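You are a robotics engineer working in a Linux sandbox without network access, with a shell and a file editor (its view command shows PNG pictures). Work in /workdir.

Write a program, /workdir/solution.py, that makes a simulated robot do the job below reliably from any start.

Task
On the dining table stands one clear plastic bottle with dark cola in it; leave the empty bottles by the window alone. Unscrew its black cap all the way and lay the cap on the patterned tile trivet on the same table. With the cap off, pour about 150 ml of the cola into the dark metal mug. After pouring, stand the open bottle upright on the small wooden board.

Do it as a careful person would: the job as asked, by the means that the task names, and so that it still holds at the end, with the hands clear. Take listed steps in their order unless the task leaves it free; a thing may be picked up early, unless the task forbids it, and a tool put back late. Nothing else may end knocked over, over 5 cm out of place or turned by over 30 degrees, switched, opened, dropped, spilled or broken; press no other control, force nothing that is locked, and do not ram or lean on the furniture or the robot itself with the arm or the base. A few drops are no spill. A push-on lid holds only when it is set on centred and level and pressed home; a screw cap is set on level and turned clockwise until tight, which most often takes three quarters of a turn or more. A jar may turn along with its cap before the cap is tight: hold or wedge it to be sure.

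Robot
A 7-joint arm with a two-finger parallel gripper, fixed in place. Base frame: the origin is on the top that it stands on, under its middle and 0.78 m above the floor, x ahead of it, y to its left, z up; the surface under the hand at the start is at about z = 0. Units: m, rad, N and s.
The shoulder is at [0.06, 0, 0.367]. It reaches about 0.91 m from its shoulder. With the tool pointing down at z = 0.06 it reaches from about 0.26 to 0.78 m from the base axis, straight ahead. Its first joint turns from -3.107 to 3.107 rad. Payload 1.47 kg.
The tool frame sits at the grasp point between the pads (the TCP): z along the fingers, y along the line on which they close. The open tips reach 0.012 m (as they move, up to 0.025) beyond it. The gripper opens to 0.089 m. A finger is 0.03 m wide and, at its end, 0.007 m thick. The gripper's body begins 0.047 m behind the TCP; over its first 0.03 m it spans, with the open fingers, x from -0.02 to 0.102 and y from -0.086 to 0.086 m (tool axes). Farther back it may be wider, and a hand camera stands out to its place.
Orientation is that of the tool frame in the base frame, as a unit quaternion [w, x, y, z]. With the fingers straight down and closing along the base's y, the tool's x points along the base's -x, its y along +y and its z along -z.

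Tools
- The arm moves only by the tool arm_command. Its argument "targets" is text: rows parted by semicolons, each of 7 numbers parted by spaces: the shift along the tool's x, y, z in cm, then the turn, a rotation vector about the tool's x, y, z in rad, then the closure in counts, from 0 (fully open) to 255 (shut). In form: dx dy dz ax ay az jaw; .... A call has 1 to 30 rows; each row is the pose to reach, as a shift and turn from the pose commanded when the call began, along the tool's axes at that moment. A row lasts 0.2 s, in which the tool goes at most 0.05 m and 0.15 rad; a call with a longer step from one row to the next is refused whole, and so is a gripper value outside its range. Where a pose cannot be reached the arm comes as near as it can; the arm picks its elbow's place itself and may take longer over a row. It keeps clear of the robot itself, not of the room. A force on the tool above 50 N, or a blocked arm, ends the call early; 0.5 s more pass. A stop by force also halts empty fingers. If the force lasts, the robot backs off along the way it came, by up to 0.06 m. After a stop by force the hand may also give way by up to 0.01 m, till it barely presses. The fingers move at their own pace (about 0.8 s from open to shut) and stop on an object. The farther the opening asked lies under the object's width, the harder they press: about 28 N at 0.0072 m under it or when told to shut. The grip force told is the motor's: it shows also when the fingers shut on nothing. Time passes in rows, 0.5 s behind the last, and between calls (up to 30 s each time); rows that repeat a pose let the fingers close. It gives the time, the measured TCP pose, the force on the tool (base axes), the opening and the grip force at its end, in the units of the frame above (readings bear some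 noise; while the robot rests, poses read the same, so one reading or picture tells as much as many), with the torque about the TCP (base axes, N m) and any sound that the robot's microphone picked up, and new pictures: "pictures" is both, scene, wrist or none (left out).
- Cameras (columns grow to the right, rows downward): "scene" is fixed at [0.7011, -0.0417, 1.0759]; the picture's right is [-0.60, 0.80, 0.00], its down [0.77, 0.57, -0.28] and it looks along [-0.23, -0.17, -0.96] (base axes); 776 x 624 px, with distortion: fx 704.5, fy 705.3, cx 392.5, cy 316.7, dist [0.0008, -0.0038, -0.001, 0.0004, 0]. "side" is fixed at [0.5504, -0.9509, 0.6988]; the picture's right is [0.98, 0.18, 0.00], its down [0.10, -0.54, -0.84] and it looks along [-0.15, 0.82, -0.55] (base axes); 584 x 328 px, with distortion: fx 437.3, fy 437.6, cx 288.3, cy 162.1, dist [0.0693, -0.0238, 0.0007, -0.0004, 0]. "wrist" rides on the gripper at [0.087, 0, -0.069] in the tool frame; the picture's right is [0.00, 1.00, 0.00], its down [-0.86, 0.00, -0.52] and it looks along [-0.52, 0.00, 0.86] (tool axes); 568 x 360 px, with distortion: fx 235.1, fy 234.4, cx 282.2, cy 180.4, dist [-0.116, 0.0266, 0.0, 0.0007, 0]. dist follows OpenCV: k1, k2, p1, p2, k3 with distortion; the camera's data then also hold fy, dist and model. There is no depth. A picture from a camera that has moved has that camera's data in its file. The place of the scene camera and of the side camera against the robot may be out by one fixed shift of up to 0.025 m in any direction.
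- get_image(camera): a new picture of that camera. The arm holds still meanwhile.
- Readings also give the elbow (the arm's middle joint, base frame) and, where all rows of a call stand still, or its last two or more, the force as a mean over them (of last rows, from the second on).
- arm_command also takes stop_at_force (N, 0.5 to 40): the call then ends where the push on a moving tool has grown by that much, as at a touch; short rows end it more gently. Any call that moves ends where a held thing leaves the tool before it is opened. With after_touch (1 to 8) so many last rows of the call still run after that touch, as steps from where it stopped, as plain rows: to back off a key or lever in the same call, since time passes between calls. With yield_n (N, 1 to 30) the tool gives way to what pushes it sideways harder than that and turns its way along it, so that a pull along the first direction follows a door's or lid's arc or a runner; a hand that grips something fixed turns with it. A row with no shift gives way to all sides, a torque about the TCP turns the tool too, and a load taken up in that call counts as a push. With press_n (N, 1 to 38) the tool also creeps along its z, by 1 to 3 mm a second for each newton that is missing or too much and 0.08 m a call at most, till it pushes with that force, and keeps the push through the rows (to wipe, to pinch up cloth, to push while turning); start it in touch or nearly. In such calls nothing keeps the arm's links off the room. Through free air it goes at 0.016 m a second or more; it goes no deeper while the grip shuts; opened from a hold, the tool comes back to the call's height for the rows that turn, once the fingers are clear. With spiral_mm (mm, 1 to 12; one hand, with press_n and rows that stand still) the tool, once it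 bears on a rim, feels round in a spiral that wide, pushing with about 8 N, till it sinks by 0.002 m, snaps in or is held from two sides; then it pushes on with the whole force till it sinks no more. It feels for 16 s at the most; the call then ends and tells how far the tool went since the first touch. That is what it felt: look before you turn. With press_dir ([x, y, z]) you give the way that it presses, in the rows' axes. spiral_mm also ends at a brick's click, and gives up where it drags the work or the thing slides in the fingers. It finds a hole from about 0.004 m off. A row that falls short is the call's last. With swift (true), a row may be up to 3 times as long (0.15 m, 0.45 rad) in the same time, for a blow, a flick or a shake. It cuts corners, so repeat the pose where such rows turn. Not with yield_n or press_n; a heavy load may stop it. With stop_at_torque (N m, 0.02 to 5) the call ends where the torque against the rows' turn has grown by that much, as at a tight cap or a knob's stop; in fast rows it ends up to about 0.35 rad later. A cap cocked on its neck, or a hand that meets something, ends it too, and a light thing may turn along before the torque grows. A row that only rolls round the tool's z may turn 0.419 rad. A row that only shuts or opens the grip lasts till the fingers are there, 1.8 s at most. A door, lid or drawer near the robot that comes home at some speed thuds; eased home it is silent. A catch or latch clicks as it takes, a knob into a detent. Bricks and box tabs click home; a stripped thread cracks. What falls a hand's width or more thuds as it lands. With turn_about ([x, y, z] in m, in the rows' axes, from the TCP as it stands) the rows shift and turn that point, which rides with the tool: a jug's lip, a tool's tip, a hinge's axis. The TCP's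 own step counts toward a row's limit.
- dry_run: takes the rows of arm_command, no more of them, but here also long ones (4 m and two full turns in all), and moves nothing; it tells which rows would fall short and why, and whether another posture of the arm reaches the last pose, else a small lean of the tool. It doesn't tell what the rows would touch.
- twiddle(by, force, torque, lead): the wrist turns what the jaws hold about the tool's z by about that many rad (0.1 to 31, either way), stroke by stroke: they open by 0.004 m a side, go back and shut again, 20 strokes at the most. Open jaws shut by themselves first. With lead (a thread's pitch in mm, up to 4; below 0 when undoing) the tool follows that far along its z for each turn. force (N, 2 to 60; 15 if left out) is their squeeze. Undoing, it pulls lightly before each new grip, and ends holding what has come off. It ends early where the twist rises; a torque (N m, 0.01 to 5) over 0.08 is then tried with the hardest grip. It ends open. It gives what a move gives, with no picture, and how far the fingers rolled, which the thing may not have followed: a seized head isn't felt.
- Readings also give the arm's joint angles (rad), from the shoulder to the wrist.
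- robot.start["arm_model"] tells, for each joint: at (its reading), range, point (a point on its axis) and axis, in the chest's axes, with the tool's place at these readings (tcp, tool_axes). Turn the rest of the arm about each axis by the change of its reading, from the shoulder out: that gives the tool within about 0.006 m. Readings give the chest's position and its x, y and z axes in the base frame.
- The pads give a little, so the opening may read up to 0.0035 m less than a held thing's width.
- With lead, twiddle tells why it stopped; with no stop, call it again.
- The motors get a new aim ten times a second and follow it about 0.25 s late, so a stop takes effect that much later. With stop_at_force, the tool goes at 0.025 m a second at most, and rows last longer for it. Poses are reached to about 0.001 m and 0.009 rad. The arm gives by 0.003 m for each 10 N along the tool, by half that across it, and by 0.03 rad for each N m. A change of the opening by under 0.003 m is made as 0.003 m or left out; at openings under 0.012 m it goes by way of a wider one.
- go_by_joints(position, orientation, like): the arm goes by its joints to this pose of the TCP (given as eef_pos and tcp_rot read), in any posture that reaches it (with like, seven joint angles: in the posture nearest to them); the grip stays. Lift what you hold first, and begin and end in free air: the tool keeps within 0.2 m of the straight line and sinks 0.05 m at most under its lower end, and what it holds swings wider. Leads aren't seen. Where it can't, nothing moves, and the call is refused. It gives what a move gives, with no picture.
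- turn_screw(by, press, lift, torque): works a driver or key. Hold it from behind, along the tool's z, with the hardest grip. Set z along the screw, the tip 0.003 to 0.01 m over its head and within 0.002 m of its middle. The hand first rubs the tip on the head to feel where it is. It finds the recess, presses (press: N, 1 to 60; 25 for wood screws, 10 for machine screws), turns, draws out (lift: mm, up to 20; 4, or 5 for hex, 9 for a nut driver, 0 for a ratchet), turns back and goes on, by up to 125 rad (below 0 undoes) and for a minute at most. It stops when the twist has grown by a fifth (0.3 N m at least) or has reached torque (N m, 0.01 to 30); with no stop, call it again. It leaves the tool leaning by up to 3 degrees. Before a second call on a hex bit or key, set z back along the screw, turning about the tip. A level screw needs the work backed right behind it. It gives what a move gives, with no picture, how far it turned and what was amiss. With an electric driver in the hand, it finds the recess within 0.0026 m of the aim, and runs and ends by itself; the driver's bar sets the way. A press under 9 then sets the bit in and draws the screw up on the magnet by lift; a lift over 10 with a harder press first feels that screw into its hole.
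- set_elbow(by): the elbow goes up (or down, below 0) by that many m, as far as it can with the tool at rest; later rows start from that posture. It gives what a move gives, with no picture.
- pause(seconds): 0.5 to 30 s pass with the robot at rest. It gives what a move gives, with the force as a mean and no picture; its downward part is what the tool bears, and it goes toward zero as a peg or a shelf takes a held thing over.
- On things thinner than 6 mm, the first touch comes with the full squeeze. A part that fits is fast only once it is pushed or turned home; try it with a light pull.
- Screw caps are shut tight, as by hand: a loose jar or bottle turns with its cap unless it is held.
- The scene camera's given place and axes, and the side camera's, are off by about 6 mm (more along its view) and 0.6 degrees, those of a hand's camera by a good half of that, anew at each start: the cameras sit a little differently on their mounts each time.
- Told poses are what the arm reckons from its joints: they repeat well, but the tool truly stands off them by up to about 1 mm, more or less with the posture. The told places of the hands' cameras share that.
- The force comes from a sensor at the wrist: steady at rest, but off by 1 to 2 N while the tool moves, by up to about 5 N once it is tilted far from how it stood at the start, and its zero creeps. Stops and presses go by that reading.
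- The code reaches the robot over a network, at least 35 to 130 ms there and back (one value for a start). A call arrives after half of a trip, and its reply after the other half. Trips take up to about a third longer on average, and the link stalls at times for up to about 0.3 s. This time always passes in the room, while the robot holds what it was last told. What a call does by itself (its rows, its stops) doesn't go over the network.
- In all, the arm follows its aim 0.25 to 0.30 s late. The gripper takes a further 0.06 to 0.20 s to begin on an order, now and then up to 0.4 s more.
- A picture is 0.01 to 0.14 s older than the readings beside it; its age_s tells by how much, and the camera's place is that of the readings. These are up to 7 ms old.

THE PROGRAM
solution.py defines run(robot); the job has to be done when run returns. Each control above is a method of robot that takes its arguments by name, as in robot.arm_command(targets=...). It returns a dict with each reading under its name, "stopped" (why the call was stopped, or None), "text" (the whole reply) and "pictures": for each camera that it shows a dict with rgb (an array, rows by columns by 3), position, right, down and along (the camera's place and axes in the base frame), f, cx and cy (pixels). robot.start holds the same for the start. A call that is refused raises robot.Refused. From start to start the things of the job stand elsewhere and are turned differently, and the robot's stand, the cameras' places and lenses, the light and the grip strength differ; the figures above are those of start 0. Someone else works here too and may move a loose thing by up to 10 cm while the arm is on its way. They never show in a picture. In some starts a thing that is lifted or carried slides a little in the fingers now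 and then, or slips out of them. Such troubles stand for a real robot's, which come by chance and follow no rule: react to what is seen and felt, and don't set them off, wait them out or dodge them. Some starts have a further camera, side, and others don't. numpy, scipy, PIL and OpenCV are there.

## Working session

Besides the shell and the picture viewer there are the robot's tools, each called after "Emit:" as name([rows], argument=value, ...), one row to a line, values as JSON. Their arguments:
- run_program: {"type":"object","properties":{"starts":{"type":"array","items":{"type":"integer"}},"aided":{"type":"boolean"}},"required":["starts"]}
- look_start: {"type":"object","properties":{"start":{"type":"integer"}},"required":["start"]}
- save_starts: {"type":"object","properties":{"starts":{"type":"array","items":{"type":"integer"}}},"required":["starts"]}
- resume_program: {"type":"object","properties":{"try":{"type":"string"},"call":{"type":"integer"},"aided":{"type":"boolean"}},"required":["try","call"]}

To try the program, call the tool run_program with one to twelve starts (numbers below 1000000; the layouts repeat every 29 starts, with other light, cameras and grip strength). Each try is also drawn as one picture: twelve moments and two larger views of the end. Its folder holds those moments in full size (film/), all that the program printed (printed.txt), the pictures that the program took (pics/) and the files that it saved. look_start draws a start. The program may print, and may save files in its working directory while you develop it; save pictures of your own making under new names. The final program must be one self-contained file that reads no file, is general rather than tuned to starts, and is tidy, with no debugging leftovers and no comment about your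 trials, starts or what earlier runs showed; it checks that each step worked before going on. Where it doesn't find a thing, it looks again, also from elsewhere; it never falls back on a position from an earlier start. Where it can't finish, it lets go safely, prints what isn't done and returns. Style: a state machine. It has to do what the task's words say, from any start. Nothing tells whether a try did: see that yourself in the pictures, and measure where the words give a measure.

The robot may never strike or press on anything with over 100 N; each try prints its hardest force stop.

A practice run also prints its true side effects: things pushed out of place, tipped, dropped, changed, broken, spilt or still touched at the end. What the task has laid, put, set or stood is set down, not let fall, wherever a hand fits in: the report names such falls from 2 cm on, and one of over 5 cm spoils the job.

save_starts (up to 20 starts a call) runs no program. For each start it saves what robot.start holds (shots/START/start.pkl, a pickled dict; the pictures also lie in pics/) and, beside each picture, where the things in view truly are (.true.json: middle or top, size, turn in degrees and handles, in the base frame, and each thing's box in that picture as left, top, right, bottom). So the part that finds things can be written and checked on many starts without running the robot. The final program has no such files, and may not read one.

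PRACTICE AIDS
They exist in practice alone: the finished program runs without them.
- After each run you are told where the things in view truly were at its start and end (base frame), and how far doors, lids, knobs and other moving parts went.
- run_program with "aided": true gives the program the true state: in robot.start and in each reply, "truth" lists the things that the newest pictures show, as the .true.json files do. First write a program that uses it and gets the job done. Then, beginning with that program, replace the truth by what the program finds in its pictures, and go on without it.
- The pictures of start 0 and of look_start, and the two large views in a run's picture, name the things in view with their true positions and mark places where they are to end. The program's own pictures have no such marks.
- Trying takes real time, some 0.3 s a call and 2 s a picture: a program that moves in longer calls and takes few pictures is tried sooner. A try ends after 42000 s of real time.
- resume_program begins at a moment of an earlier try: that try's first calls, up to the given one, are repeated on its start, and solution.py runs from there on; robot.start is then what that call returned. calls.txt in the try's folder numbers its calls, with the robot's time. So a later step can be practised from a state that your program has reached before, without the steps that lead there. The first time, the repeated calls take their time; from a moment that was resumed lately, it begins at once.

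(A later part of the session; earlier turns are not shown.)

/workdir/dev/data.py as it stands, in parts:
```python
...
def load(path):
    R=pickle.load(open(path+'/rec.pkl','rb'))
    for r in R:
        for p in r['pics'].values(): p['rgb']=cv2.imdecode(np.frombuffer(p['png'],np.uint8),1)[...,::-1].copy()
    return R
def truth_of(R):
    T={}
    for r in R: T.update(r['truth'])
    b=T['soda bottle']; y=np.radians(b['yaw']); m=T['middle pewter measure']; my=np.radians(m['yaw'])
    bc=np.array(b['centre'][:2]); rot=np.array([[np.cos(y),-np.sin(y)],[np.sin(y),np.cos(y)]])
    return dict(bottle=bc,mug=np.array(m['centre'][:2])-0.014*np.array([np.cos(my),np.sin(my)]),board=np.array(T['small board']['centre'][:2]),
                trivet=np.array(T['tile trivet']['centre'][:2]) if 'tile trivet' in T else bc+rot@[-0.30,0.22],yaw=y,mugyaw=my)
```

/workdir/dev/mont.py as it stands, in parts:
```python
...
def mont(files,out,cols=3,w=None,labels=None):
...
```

View /workdir/view/a.png

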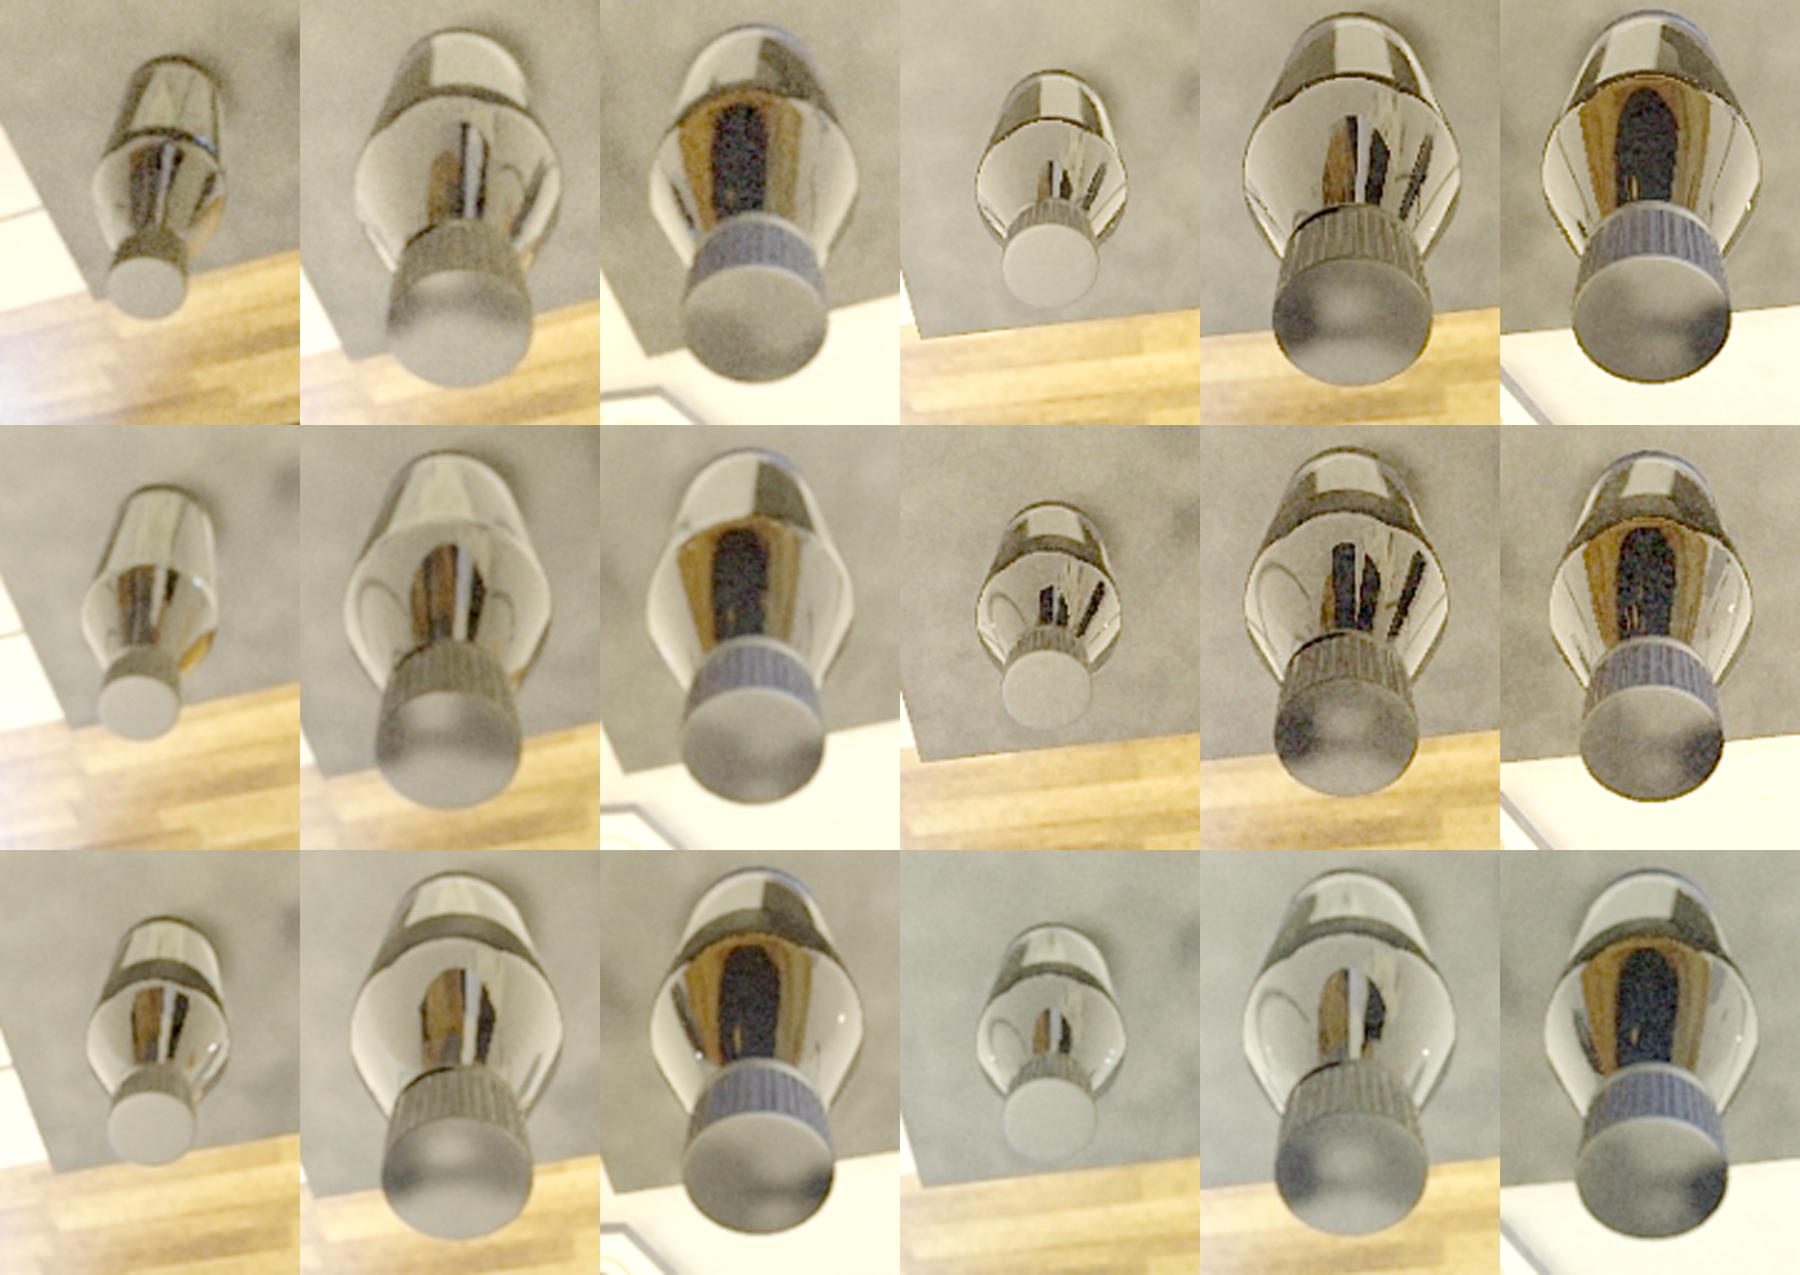

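View /workdir/view/b.png

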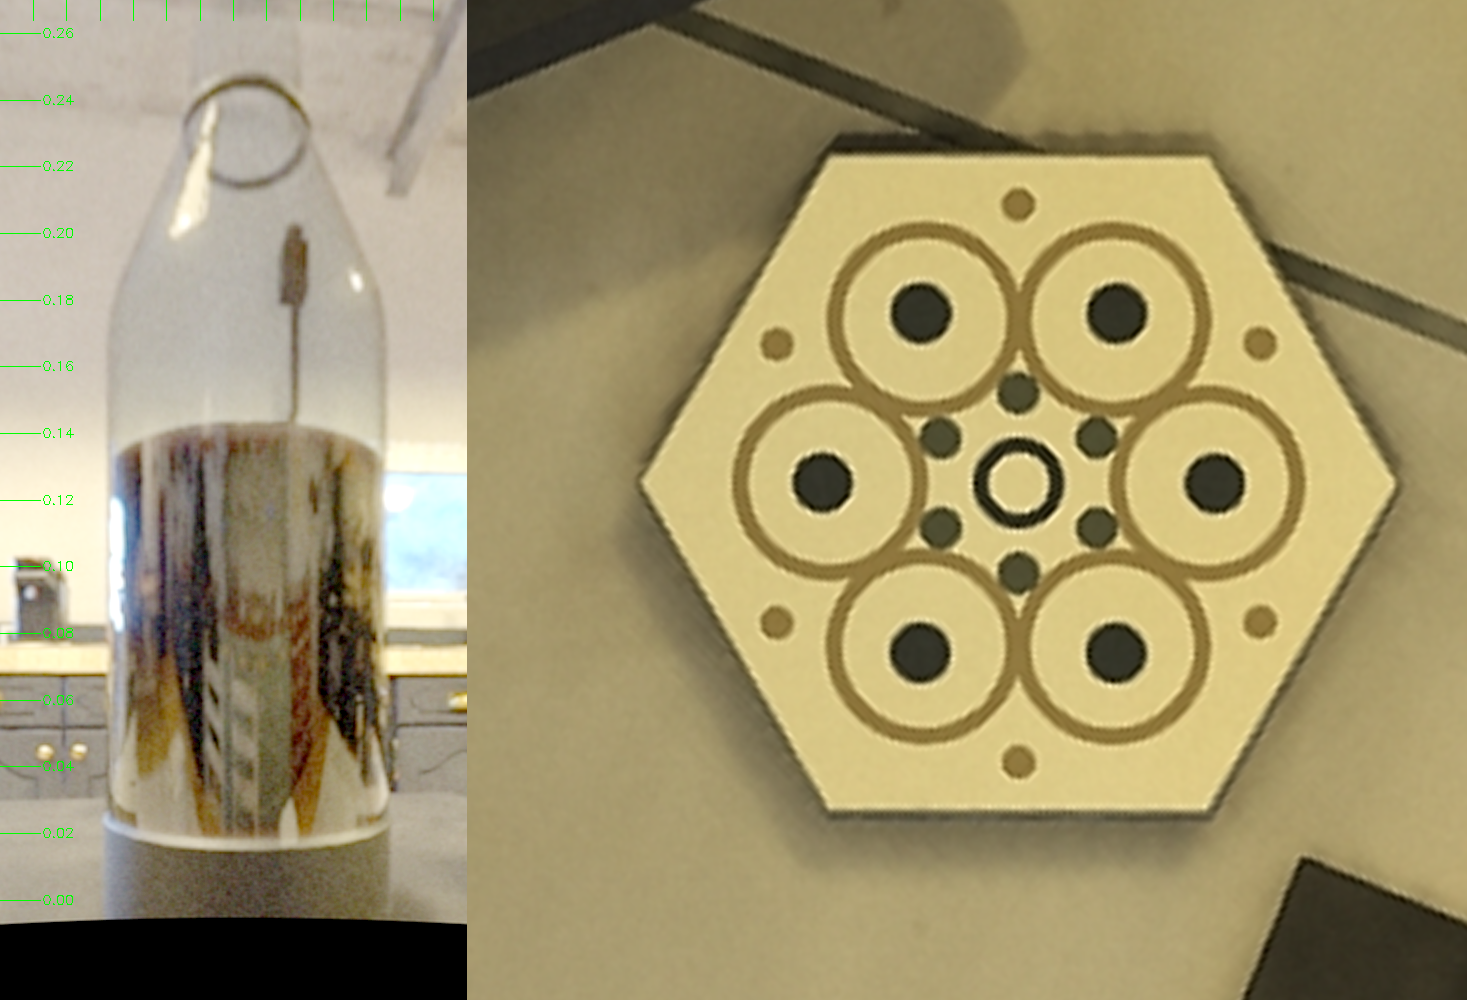

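```bash
cd /workdir; ls; ls src dev runs; cat src/*.py
```

```text
dev
pics
runs
shots
solution.py
src
start0
view
dev:
c1.py
data.py
e1.py
e2.py
e3.py
e4.py
last.sh
lib.py
model1.py
mont.py
rec.py
t1.py
t2.py

runs:
003_start0
004_start0
005_start0
006_start0
007_start0
008_start1
009_start1
010_start1
011_start0
011_start10
011_start11
011_start12
011_start2
011_start3
011_start4
011_start5
011_start6
011_start7
011_start8
011_start9

src:
00_head.py
10_kin.py
20_hand.py
30_view.py
import cv2
import numpy as np
from scipy.spatial.transform import Rotation

OPEN, SHUT = 0, 255
TWIST = 0.4
GRASP_DIP = np.radians(12)
STRETCHED = 0.4
# ------------------------------------------------------------------ geometry

UP = np.array([0.0, 0.0, 1.0])


def turn(vector):
    """Rotation matrix of a rotation vector."""
    return Rotation.from_rotvec(vector).as_matrix()


def turn_vector(matrix):
    return Rotation.from_matrix(matrix).as_rotvec()


def heading(angle):
    return np.array([np.cos(angle), np.sin(angle), 0.0])


def at_height(point, z):
    return np.array([point[0], point[1], z])


def tool_down(angle):
    """Fingers straight down, the hand camera looking out along `angle`."""
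    return turn(UP * angle) @ np.diag([-1.0, 1.0, -1.0])


def tool_sideways(angle):
    """Fingers along `angle` and a little downward, the hand camera underneath."""
    return tool_down(angle) @ turn([0.0, GRASP_DIP - np.pi / 2, 0.0])


def between(start, end, step, step_turn):
    """Evenly spaced poses from behind `start` up to `end`."""
    (p0, r0), (p1, r1) = start, end
    swing = turn_vector(r0.T @ r1)
    n = int(np.ceil(max(np.linalg.norm(p1 - p0) / step, np.linalg.norm(swing) / step_turn, 1)))
    return [(p0 + (p1 - p0) * k / n, r0 @ turn(swing * k / n)) for k in range(1, n + 1)]


class ArmModel:
    """Kinematics of the arm, for many postures at once."""

    def __init__(self, start):
        model, chest = start["arm_model"], np.array(start["chest position"])
        self.zero = np.array(model["at"])
        self.low, self.high = np.array(model["range"]).T
        self.points = np.array(model["point"]) + chest
        self.axes = np.array(model["axis"])
        self.axes /= np.linalg.norm(self.axes, axis=1, keepdims=True)
        self.tcp = np.array(model["tcp"]) + chest
        self.tool = np.array(model["tool_axes"]).T
        self.shoulder = self.points[0]
        self.skew = [np.cross(np.eye(3), axis) for axis in self.axes]

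    def bearing(self, point):
        return np.arctan2(point[1] - self.shoulder[1], point[0] - self.shoulder[0])

    def radius(self, point):
        return np.hypot(point[0] - self.shoulder[0], point[1] - self.shoulder[1])

    def forward(self, q):
        """Tool places, tool axes, joint points and joint axes of the postures q (n x 7)."""
        rot, shift = np.tile(np.eye(3), (len(q), 1, 1)), np.zeros((len(q), 3))
        points, axes = [], []
        for i, skew in enumerate(self.skew):
            points.append(rot @ self.points[i] + shift)
            axes.append(rot @ self.axes[i])
            angle = (q[:, i] - self.zero[i])[:, None, None]
            rot = rot @ (np.eye(3) + np.sin(angle) * skew + (1 - np.cos(angle)) * (skew @ skew))
            shift = points[-1] - rot @ self.points[i]
        return rot @ self.tcp + shift, rot @ self.tool, np.stack(points, 1), np.stack(axes, 1)

    def solve(self, q, places, turns, rounds):
        """The postures reached from q by least joint motion, and what they miss by."""
        for _ in range(rounds):
            tcp, tool, points, axes = self.forward(q)
            miss = np.hstack([places - tcp, 0.3 * turn_vector(turns @ tool.transpose(0, 2, 1))])
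            jac = np.concatenate([np.cross(axes, tcp[:, None] - points), 0.3 * axes], 2)
            gram = jac.transpose(0, 2, 1) @ jac + 1e-4 * np.eye(6)
            step = (jac @ np.linalg.solve(gram, miss[..., None]))[..., 0]
            step /= np.maximum(1, np.abs(step).max(1, keepdims=True) / 0.3)
            q = np.clip(q + step, self.low, self.high)
        return q, np.linalg.norm(miss, axis=1)

    def room(self, q):
        """How far (rad) each posture is from a joint's end or from the stretched elbow."""
        return np.minimum(np.minimum(q - self.low, self.high - q).min(-1), q[..., 3] - STRETCHED)
# ------------------------------------------------------------------ the robot


class Hand:
    """The robot's controls, in absolute poses, with its latest readings."""

    def __init__(self, robot):
        self.robot = robot
        self.model = ArmModel(robot.start)
        self.jaw = OPEN
        self.read(robot.start)

    def read(self, reply):
        self.reply = reply
        self.place = np.array(reply["eef_pos"])
        w, x, y, z = reply["tcp_rot"]
        self.axes = Rotation.from_quat([x, y, z, w]).as_matrix()
        self.joints = np.array(reply["joint angles"])
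        self.force = np.array(reply.get("mean force", reply["ft_force"]))
        self.opening = reply["grip_width"]
        self.stopped = reply["stopped"]

    @property
    def pose(self):
        return self.place, self.axes

    def follow(self, poses, jaw=None, **options):
        """Goes through the poses, one row each. Tells whether it got to the end."""
        self.jaw = self.jaw if jaw is None else jaw
        for first in range(0, len(poses), 30):
            rows = []
            for place, axes in poses[first:first + 30]:
                shift = 100 * self.axes.T @ (place - self.place)
                numbers = np.concatenate([shift, turn_vector(self.axes.T @ axes)])
                rows.append(" ".join(f"{n:.4f}" for n in numbers) + f" {self.jaw}")
            self.read(self.robot.arm_command(targets="; ".join(rows), pictures="none", **options))
            if self.stopped:
                return False
        return True

    def move(self, place=None, axes=None, step=0.03, step_turn=0.12, rest=0, **options):
        """A straight move, `step` m and `step_turn` rad a row at most, then `rest` rows still."""
        goal = (self.place if place is None else place, self.axes if axes is None else axes)
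        return self.follow(between(self.pose, goal, step, step_turn) + [goal] * rest, **options)

    def grip(self, jaw):
        self.move(jaw=jaw)

    def swing(self, place, axes, like):
        """Goes to a pose by the joints, in the posture nearest to `like`."""
        x, y, z, w = Rotation.from_matrix(axes).as_quat().tolist()
        self.read(self.robot.go_by_joints(position=place.tolist(), orientation=[w, x, y, z],
                                          like=like.tolist()))

    def hover(self, place, twist=TWIST):
        """Brings the tool to `place`, pointing down, turned by `twist` from straight out."""
        bearing = self.model.bearing(place)
        axes = tool_down(bearing + twist)
        seed = np.array([[bearing, 0.4, 0.0, 1.5, 0.0, 1.2, np.pi - twist]])
        like = self.model.solve(seed, place[None], axes[None], 30)[0][0]
        self.swing(place, axes, like)

    def weigh(self, seconds=1.0):
        """The downward force on the tool at rest."""
        self.read(self.robot.pause(seconds=seconds))
        return -self.force[2]
# ------------------------------------------------------------------ pictures


class View:
    """One picture with its camera."""

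    def __init__(self, picture):
        self.origin = np.array(picture["position"], float)
        self.axes = np.array([picture["right"], picture["down"], picture["along"]], float)
        self.focal = np.array([picture["f"], picture.get("fy", picture["f"])])
        self.centre = np.array([picture["cx"], picture["cy"]])
        self.lens = np.array(picture.get("dist", np.zeros(5)), float)
        rgb = cv2.GaussianBlur(np.asarray(picture["rgb"], np.float32), (0, 0), 0.8)
        self.light = np.log(rgb.mean(2) + 8)
        self.warmth = np.log(rgb[..., 0] + 8) - np.log(rgb[..., 1] + 8)
        self.free = np.ones_like(self.light)

    def project(self, points):
        """Pixels of points (... x 3); points outside the lens's field get a pixel far outside."""
        local = ((points - self.origin) @ self.axes.T).astype(np.float32)
        depth = np.maximum(local[..., 2], 1e-3)
        x, y = local[..., 0] / depth, local[..., 1] / depth
        r2 = np.minimum(x * x + y * y, 4.0)
        k1, k2, p1, p2, k3 = self.lens.tolist()
        radial = 1 + r2 * (k1 + r2 * (k2 + r2 * k3))
        bent = np.stack([x * radial + 2 * p1 * x * y + p2 * (r2 + 2 * x * x),
                         y * radial + p1 * (r2 + 2 * y * y) + 2 * p2 * x * y], -1)
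        return np.where(r2[..., None] < 4.0, bent * self.focal + self.centre, -1e4).astype(np.float32)

    @staticmethod
    def sample(layer, pixels):
        """A layer's values at pixels (n x m x 2); 0 outside the picture."""
        return cv2.remap(layer, pixels, None, cv2.INTER_LINEAR)
```

```bash
cd /workdir; cat dev/lib.py dev/e3.py dev/e4.py dev/rec.py dev/data.py dev/c1.py dev/mont.py dev/last.sh
```

```text
import numpy as np, cv2, pickle, time
from scipy.spatial.transform import Rotation as Rot
np.set_printoptions(precision=4, suppress=True, linewidth=160)
UP=np.array([0,0,1.])
def q2R(q): return Rot.from_quat([q[1],q[2],q[3],q[0]]).as_matrix()
def R2q(R):
    x,y,z,w=Rot.from_matrix(R).as_quat(); return [float(w),float(x),float(y),float(z)]
def rv(v): return Rot.from_rotvec(v).as_matrix()
def logR(R): return Rot.from_matrix(R).as_rotvec()
def down(az): return rv([0,0,az])@np.diag([-1.,1,-1])
def level(az,pitch=0.,roll=0.):
    z=np.array([np.cos(az)*np.cos(pitch),np.sin(az)*np.cos(pitch),-np.sin(pitch)])
    y=np.array([np.sin(az),-np.cos(az),0]); x=np.cross(y,z)
    return np.c_[x,y,z]@rv([0,0,roll])
class Kin:
    def __init__(s,start):
        m=start['arm_model']; c=np.array(start['chest position'])
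        s.at=np.array(m['at']); s.rng=np.array(m['range']); s.pt=np.array(m['point'])+c
        s.ax=np.array(m['axis']); s.ax/=np.linalg.norm(s.ax,axis=1)[:,None]
        s.tcp=np.array(m['tcp'])+c; s.R0=np.array(m['tool_axes']).T
    def fk(s,q):
        R=np.eye(3); t=np.zeros(3); P=[];A=[]
        for i in range(7):
            P.append(R@s.pt[i]+t); A.append(R@s.ax[i])
            Ri=rv(s.ax[i]*(q[i]-s.at[i])); t=t+R@(s.pt[i]-Ri@s.pt[i]); R=R@Ri
        return R@s.tcp+t,R@s.R0,np.array(P),np.array(A)
    def ik(s,p,R,q0,it=60):
        q=np.array(q0,float)
        for _ in range(it):
            pp,RR,P,A=s.fk(q); e=np.r_[p-pp,0.3*logR(R@RR.T)]
            if np.linalg.norm(e)<1e-4: break
            J=np.r_[np.cross(A,pp-P).T,0.3*A.T]
            dq=J.T@np.linalg.solve(J@J.T+1e-4*np.eye(6),e)
            dq*=min(1,0.3/np.abs(dq).max())
            q=np.clip(q+dq,s.rng[:,0],s.rng[:,1])
        return q,np.linalg.norm(e)
class Arm:
    def __init__(s,robot):
        s.r=robot; s.jaw=0; s.n=0; s.take(robot.start); s.sync(); s.log=[]
    def take(s,o):
        s.o=o; s.p=np.array(o['eef_pos']); s.R=q2R(o['tcp_rot']); s.q=np.array(o['joint angles']); return o
    def sync(s): s.cp=s.p.copy(); s.cR=s.R.copy()
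    def rows(s,poses,**kw):
        rows=[]
        for p,R,j in poses:
            d=s.cR.T@(p-s.cp)*100; a=logR(s.cR.T@R)
            rows.append(' '.join('%.4f'%v for v in [*d,*a])+' %d'%j)
        o=s.take(s.r.arm_command(targets='; '.join(rows),**kw))
        s.cp,s.cR,s.jaw=poses[-1]
        if o['stopped'] or 'press_n' in kw or 'yield_n' in kw: s.sync()
        return o
    def move(s,p=None,R=None,jaw=None,v=0.04,w=0.12,hold=0,**kw):
        p=s.cp if p is None else np.array(p,float); R=s.cR if R is None else R; jaw=s.jaw if jaw is None else jaw
        a=logR(s.cR.T@R); n=max(1,int(np.ceil(max(np.linalg.norm(p-s.cp)/v,np.linalg.norm(a)/w))))
        poses=[(s.cp+(p-s.cp)*k/n,s.cR@rv(a*k/n),jaw) for k in range(1,n+1)]+[(p,R,jaw)]*hold
        for i in range(0,len(poses),30):
            o=s.rows(poses[i:i+30],**kw)
            if o['stopped']: break
        return o
    def call(s,name,**kw):
        o=s.take(getattr(s.r,name)(**kw)); s.sync(); return o
    def show(s,tag=''):
        o=s.o; print(tag,'t',o['time'],'p',s.p,'F',o['ft_force'],'M',o['moment'],'w',o['grip_width'],o['grasp_force'],'q',s.q,o['stopped'])
def things(o): return {t['name']:t for t in (o['truth']['things'] if isinstance(o['truth'],dict) else o['truth'])}
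def tr(o,names=('soda bottle','lid')):
    if not o.get('truth'): return ''
    T=things(o); return ' | '.join('%s %s yaw %s tilt %s'%(n[:6],T[n]['centre'],T[n]['yaw'],T[n]['tilt']) for n in names if n in T)
def run(robot):
    a=Arm(robot); K=Kin(robot.start)
    T=things(robot.start); b=np.array(T['soda bottle']['centre']); cap=np.r_[b[:2],0.257]
    az=np.arctan2(b[1],b[0]-0.06); R0=down(az+0.35)
    def rep(tag): a.show(tag); print('    ',logR(a.R@R0.T),tr(a.o))
    def upright():
        x=a.R[:,0]; return down(np.arctan2(-x[1],-x[0]))
    q,e=K.ik(cap+[0,0,0.05],R0,[az,0.9,0,1.0,0,1.3,2.8])
    o=a.call('go_by_joints',position=list(cap+[0,0,0.05]),orientation=R2q(R0),like=list(q)); rep('above')
    a.sync(); a.move(cap,R0,v=0.02,pictures='none'); a.sync(); a.move(cap,R0,pictures='none'); a.move(jaw=255,pictures='wrist'); rep('grip')
    def centre(f):
        for k in range(8):
            F=np.array(a.o['ft_force']); F[2]=0
            a.sync(); a.move(np.r_[cap[:2],a.p[2]]*0.5+a.p*0.5+0.0002*F,upright(),hold=2,press_n=f,pictures='none'); rep('c')
            if np.hypot(*a.o['ft_force'][:2])<1.5 and abs(a.o['ft_force'][2]-f)<3: break
    centre(25)
    for k in range(2):
        a.sync(); a.move(R=a.R@rv([0,0,-0.35]),w=0.36,pictures='none'); rep('turn')
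    centre(3)
    for k in range(8):
        if a.q[6]<-0.4:
            a.sync(); a.move(jaw=100,pictures='none')
            for j in range(2): a.move(R=a.cR@rv([0,0,2.4]),w=0.4,pictures='none')
            a.move(jaw=255,pictures='none'); rep('regrip')
        a.sync(); a.move(np.r_[cap[:2],a.p[2]+0.0003],upright(),pictures='none'); a.move(R=a.cR@rv([0,0,-2.0]),w=0.4,press_n=3,pictures='none'); rep('turn')
        a.sync(); p=a.p.copy(); a.move(p+[0,0,0.008],hold=2,pictures='none'); rep('pull')
        if a.o['ft_force'][2]>-2 and a.p[2]>p[2]+0.005: break
        a.move(p,pictures='none')
    a.move(a.p+[0,0,0.03],v=0.01,pictures='both'); rep('off')
    if a.o['ft_force'][2]<-2: return
    tv=np.array([0.325,0.071,0.065])
    a.move([tv[0],tv[1],0.28],pictures='none'); a.move(tv,pictures='both'); rep('above')
    a.move(tv-[0,0,0.04],stop_at_force=3,pictures='none'); rep('touch')
    a.move(jaw=60,pictures='none'); a.move(a.p+[0,0,0.25],pictures='both'); rep('up')
def side(az,dip=np.radians(12)): return down(az)@rv([0,dip-np.pi/2,0])
def hd(a): return np.array([np.cos(a),np.sin(a),0])
def run(robot):
    print('arm_model' in robot.start)
    a=Arm(robot); K=Kin(START1)
    def rep(tag): a.show(tag); print('    ',a.o.get('mean force'),tr(a.o,('soda bottle',)))
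    b=np.array([0.692,0.127,0.14]); az=np.arctan2(b[1],b[0]-0.06); phi=az+0.7; R=side(phi); u=hd(phi)
    pre=b-0.10*u+[0,0,0.15]
    q,e=K.ik(pre,R,[az-0.3,0.6,0,1.8,2.0,1.3,0.3])
    a.move(a.p+[0,0,0.1],jaw=0,pictures='none')
    a.call('go_by_joints',position=list(pre),orientation=R2q(R),like=list(q)); rep('pre')
    a.move(pictures='both')
    a.sync(); a.move(b-0.10*u,R,pictures='both'); rep('low')
    a.sync(); a.move(b-0.003*u,R,v=0.01,stop_at_force=6,pictures='both'); rep('in')
    a.call('pause',seconds=2); rep('tare')
    a.move(jaw=255,pictures='both'); rep('grip')
    a.sync(); a.move(b+[0,0,0.03],R,v=0.01,pictures='none'); a.call('pause',seconds=2); rep('lift')
    a.sync(); a.move(b+[0,0,0.18],R,v=0.02,pictures='both'); rep('high')
    m=np.array([0.502,0.329,0])-0.014*hd(np.radians(144)); phi=np.arctan2(m[1],m[0]-0.06)+0.6; psi=phi-np.pi/2; d=hd(psi); k=np.cross(UP,d)
    def pose(t):
        T=rv(k*t); ax=T@UP
        z=np.interp(np.degrees(t),[0,20,40,55,70,90],[0.43,0.40,0.31,0.24,0.195,0.18])
        lip=m-0.01*d+[0,0,z]; mouth=lip-0.012*(T@d)
        return mouth-ax*0.113,T@side(phi)
    a.sync(); a.move(*pose(0),v=0.02,pictures='both'); rep('over')
    for t in (10,20,30,40,50,55,60):
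        a.sync(); a.move(*pose(np.radians(t)),v=0.02,w=0.06,pictures='none'); a.call('pause',seconds=1); rep(str(t))
    a.move(pictures='both')
    for t in np.arange(62,92,2.):
        a.sync(); a.move(*pose(np.radians(t)),w=0.02,pictures='scene'); robot.get_image(camera='side'); F=[]
        for j in range(5): a.call('pause',seconds=1); F.append(a.o['mean force'][2])
        rep(str(t)); print('   tilt',np.degrees(np.arccos((a.R@side(0).T@UP)[2])),F)
    for t in (70,55,40,20,0):
        a.sync(); a.move(*pose(np.radians(t)),v=0.02,w=0.06,pictures='none'); a.call('pause',seconds=1); rep(str(t))
    a.move(pictures='both')
import pickle as _pk
_REC=[]
def rec(h,tag,cams=('wrist','scene')):
    pics={};truth={}
    for c in cams:
        o=h.robot.get_image(camera=c); p=dict(o['pictures'][c]); p['png']=cv2.imencode('.png',p.pop('rgb')[...,::-1])[1].tobytes(); pics[c]=p
        for t in o.get('truth') or []: truth[t['name']]=t
    _REC.append(dict(tag=tag,pics=pics,truth=truth,place=h.place,axes=h.axes,joints=h.joints,opening=h.opening,start={k:h.robot.start[k] for k in ('arm_model','chest position')}))
    _pk.dump(_REC,open('rec.pkl','wb')); return truth
import pickle,glob,cv2,numpy as np
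def load(path):
    R=pickle.load(open(path+'/rec.pkl','rb'))
    for r in R:
        for p in r['pics'].values(): p['rgb']=cv2.imdecode(np.frombuffer(p['png'],np.uint8),1)[...,::-1].copy()
    return R
def truth_of(R):
    T={}
    for r in R: T.update(r['truth'])
    b=T['soda bottle']; y=np.radians(b['yaw']); m=T['middle pewter measure']; my=np.radians(m['yaw'])
    bc=np.array(b['centre'][:2]); rot=np.array([[np.cos(y),-np.sin(y)],[np.sin(y),np.cos(y)]])
    return dict(bottle=bc,mug=np.array(m['centre'][:2])-0.014*np.array([np.cos(my),np.sin(my)]),board=np.array(T['small board']['centre'][:2]),
                trivet=np.array(T['tile trivet']['centre'][:2]) if 'tile trivet' in T else bc+rot@[-0.30,0.22],yaw=y,mugyaw=my)
def look_place(h,p,z=0.40):
    b=h.model.bearing(p); back=(z+0.07-p[2])*np.tan(np.radians(25))-0.087
    t=at_height(p,z)-back*heading(b+TWIST); r=h.model.radius(t)
    return at_height(h.model.shoulder,z)+heading(h.model.bearing(t))*np.clip(r,0.27,0.6)
def run(robot):
    h=Hand(robot); s=robot.start['pictures']['scene']
    aim=s['position']-s['along']*s['position'][2]/s['along'][2]; a0=h.model.bearing(aim); print(aim,a0)
    T={}
    for da in (0,-0.6,0.6):
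        h.hover(at_height(h.model.shoulder,0.5)+0.36*heading(a0+da-0.15)); T.update(rec(h,'survey'))
    for n,z in (('small board',0.012),('middle pewter measure',0.151),('tile trivet',0.016),('soda bottle',0.257)):
        if n not in T: print('no',n); continue
        h.hover(look_place(h,at_height(T[n]['centre'],z))); T.update(rec(h,n))
    c=at_height(T['soda bottle']['centre'],0.305)
    h.hover(c); T.update(rec(h,'cap0',('wrist',))); print(h.joints)
    for k in range(2):
        h.move(c,h.axes@turn([0,0,-np.pi/2]),step_turn=0.4); rec(h,'cap%d'%(k+1),('wrist',))
import sys,cv2,numpy as np
def mont(files,out,cols=3,w=None,labels=None):
    ims=[cv2.imread(f) if isinstance(f,str) else f for f in files]
    if w: ims=[cv2.resize(i,(w,int(i.shape[0]*w/i.shape[1])),interpolation=cv2.INTER_AREA if w<i.shape[1] else cv2.INTER_CUBIC) for i in ims]
    H=max(i.shape[0] for i in ims);W=max(i.shape[1] for i in ims)
    rows=(len(ims)+cols-1)//cols
    M=np.zeros((rows*H,cols*W,3),np.uint8)
    for k,i in enumerate(ims):
        i=i.copy()
        if labels: cv2.putText(i,str(labels[k]),(4,16),0,0.55,(0,255,255),2)
        M[k//cols*H:k//cols*H+i.shape[0],k%cols*W:k%cols*W+i.shape[1]]=i
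    cv2.imwrite(out,M)
if __name__=='__main__':
    out,cols,w=sys.argv[1],int(sys.argv[2]),int(sys.argv[3])
    fs=sys.argv[4:]
    mont(fs,out,cols,w or None,[ '/'.join(f.split('/')[1:]).replace('pics/','').replace('.png','') for f in fs])
#!/bin/bash
d=$(ls -d /workdir/runs/* | tail -1); echo $d; cat $d/printed.txt
```

View /workdir/start0/pics/000_scene.png

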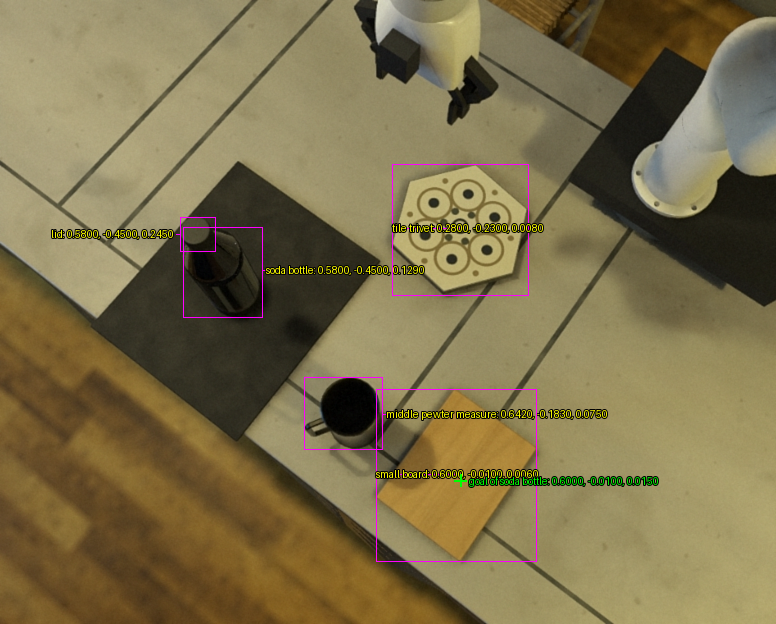

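```bash
cd /workdir; cat > dev/v1.py <<'E'
import sys; sys.path.insert(0,'dev')
from data import *; from mont import mont
s=sys.argv[1]
R=load('runs/011_start'+s)
ims=[r['pics']['wrist']['rgb'][...,::-1] for r in R]
mont(ims,'view/a.png',3,568,[r['tag'] for r in R])
print(truth_of(R))
E
python3 dev/v1.py 3
```

```text
{'bottle': array([0.658, 0.163]), 'mug': array([0.40611996, 0.31481049]), 'board': array([0.361, 0.488]), 'trivet': array([0.29 , 0.106]), 'yaw': np.float64(0.7853981633974483), 'mugyaw': np.float64(-0.6806784082777885)}
```

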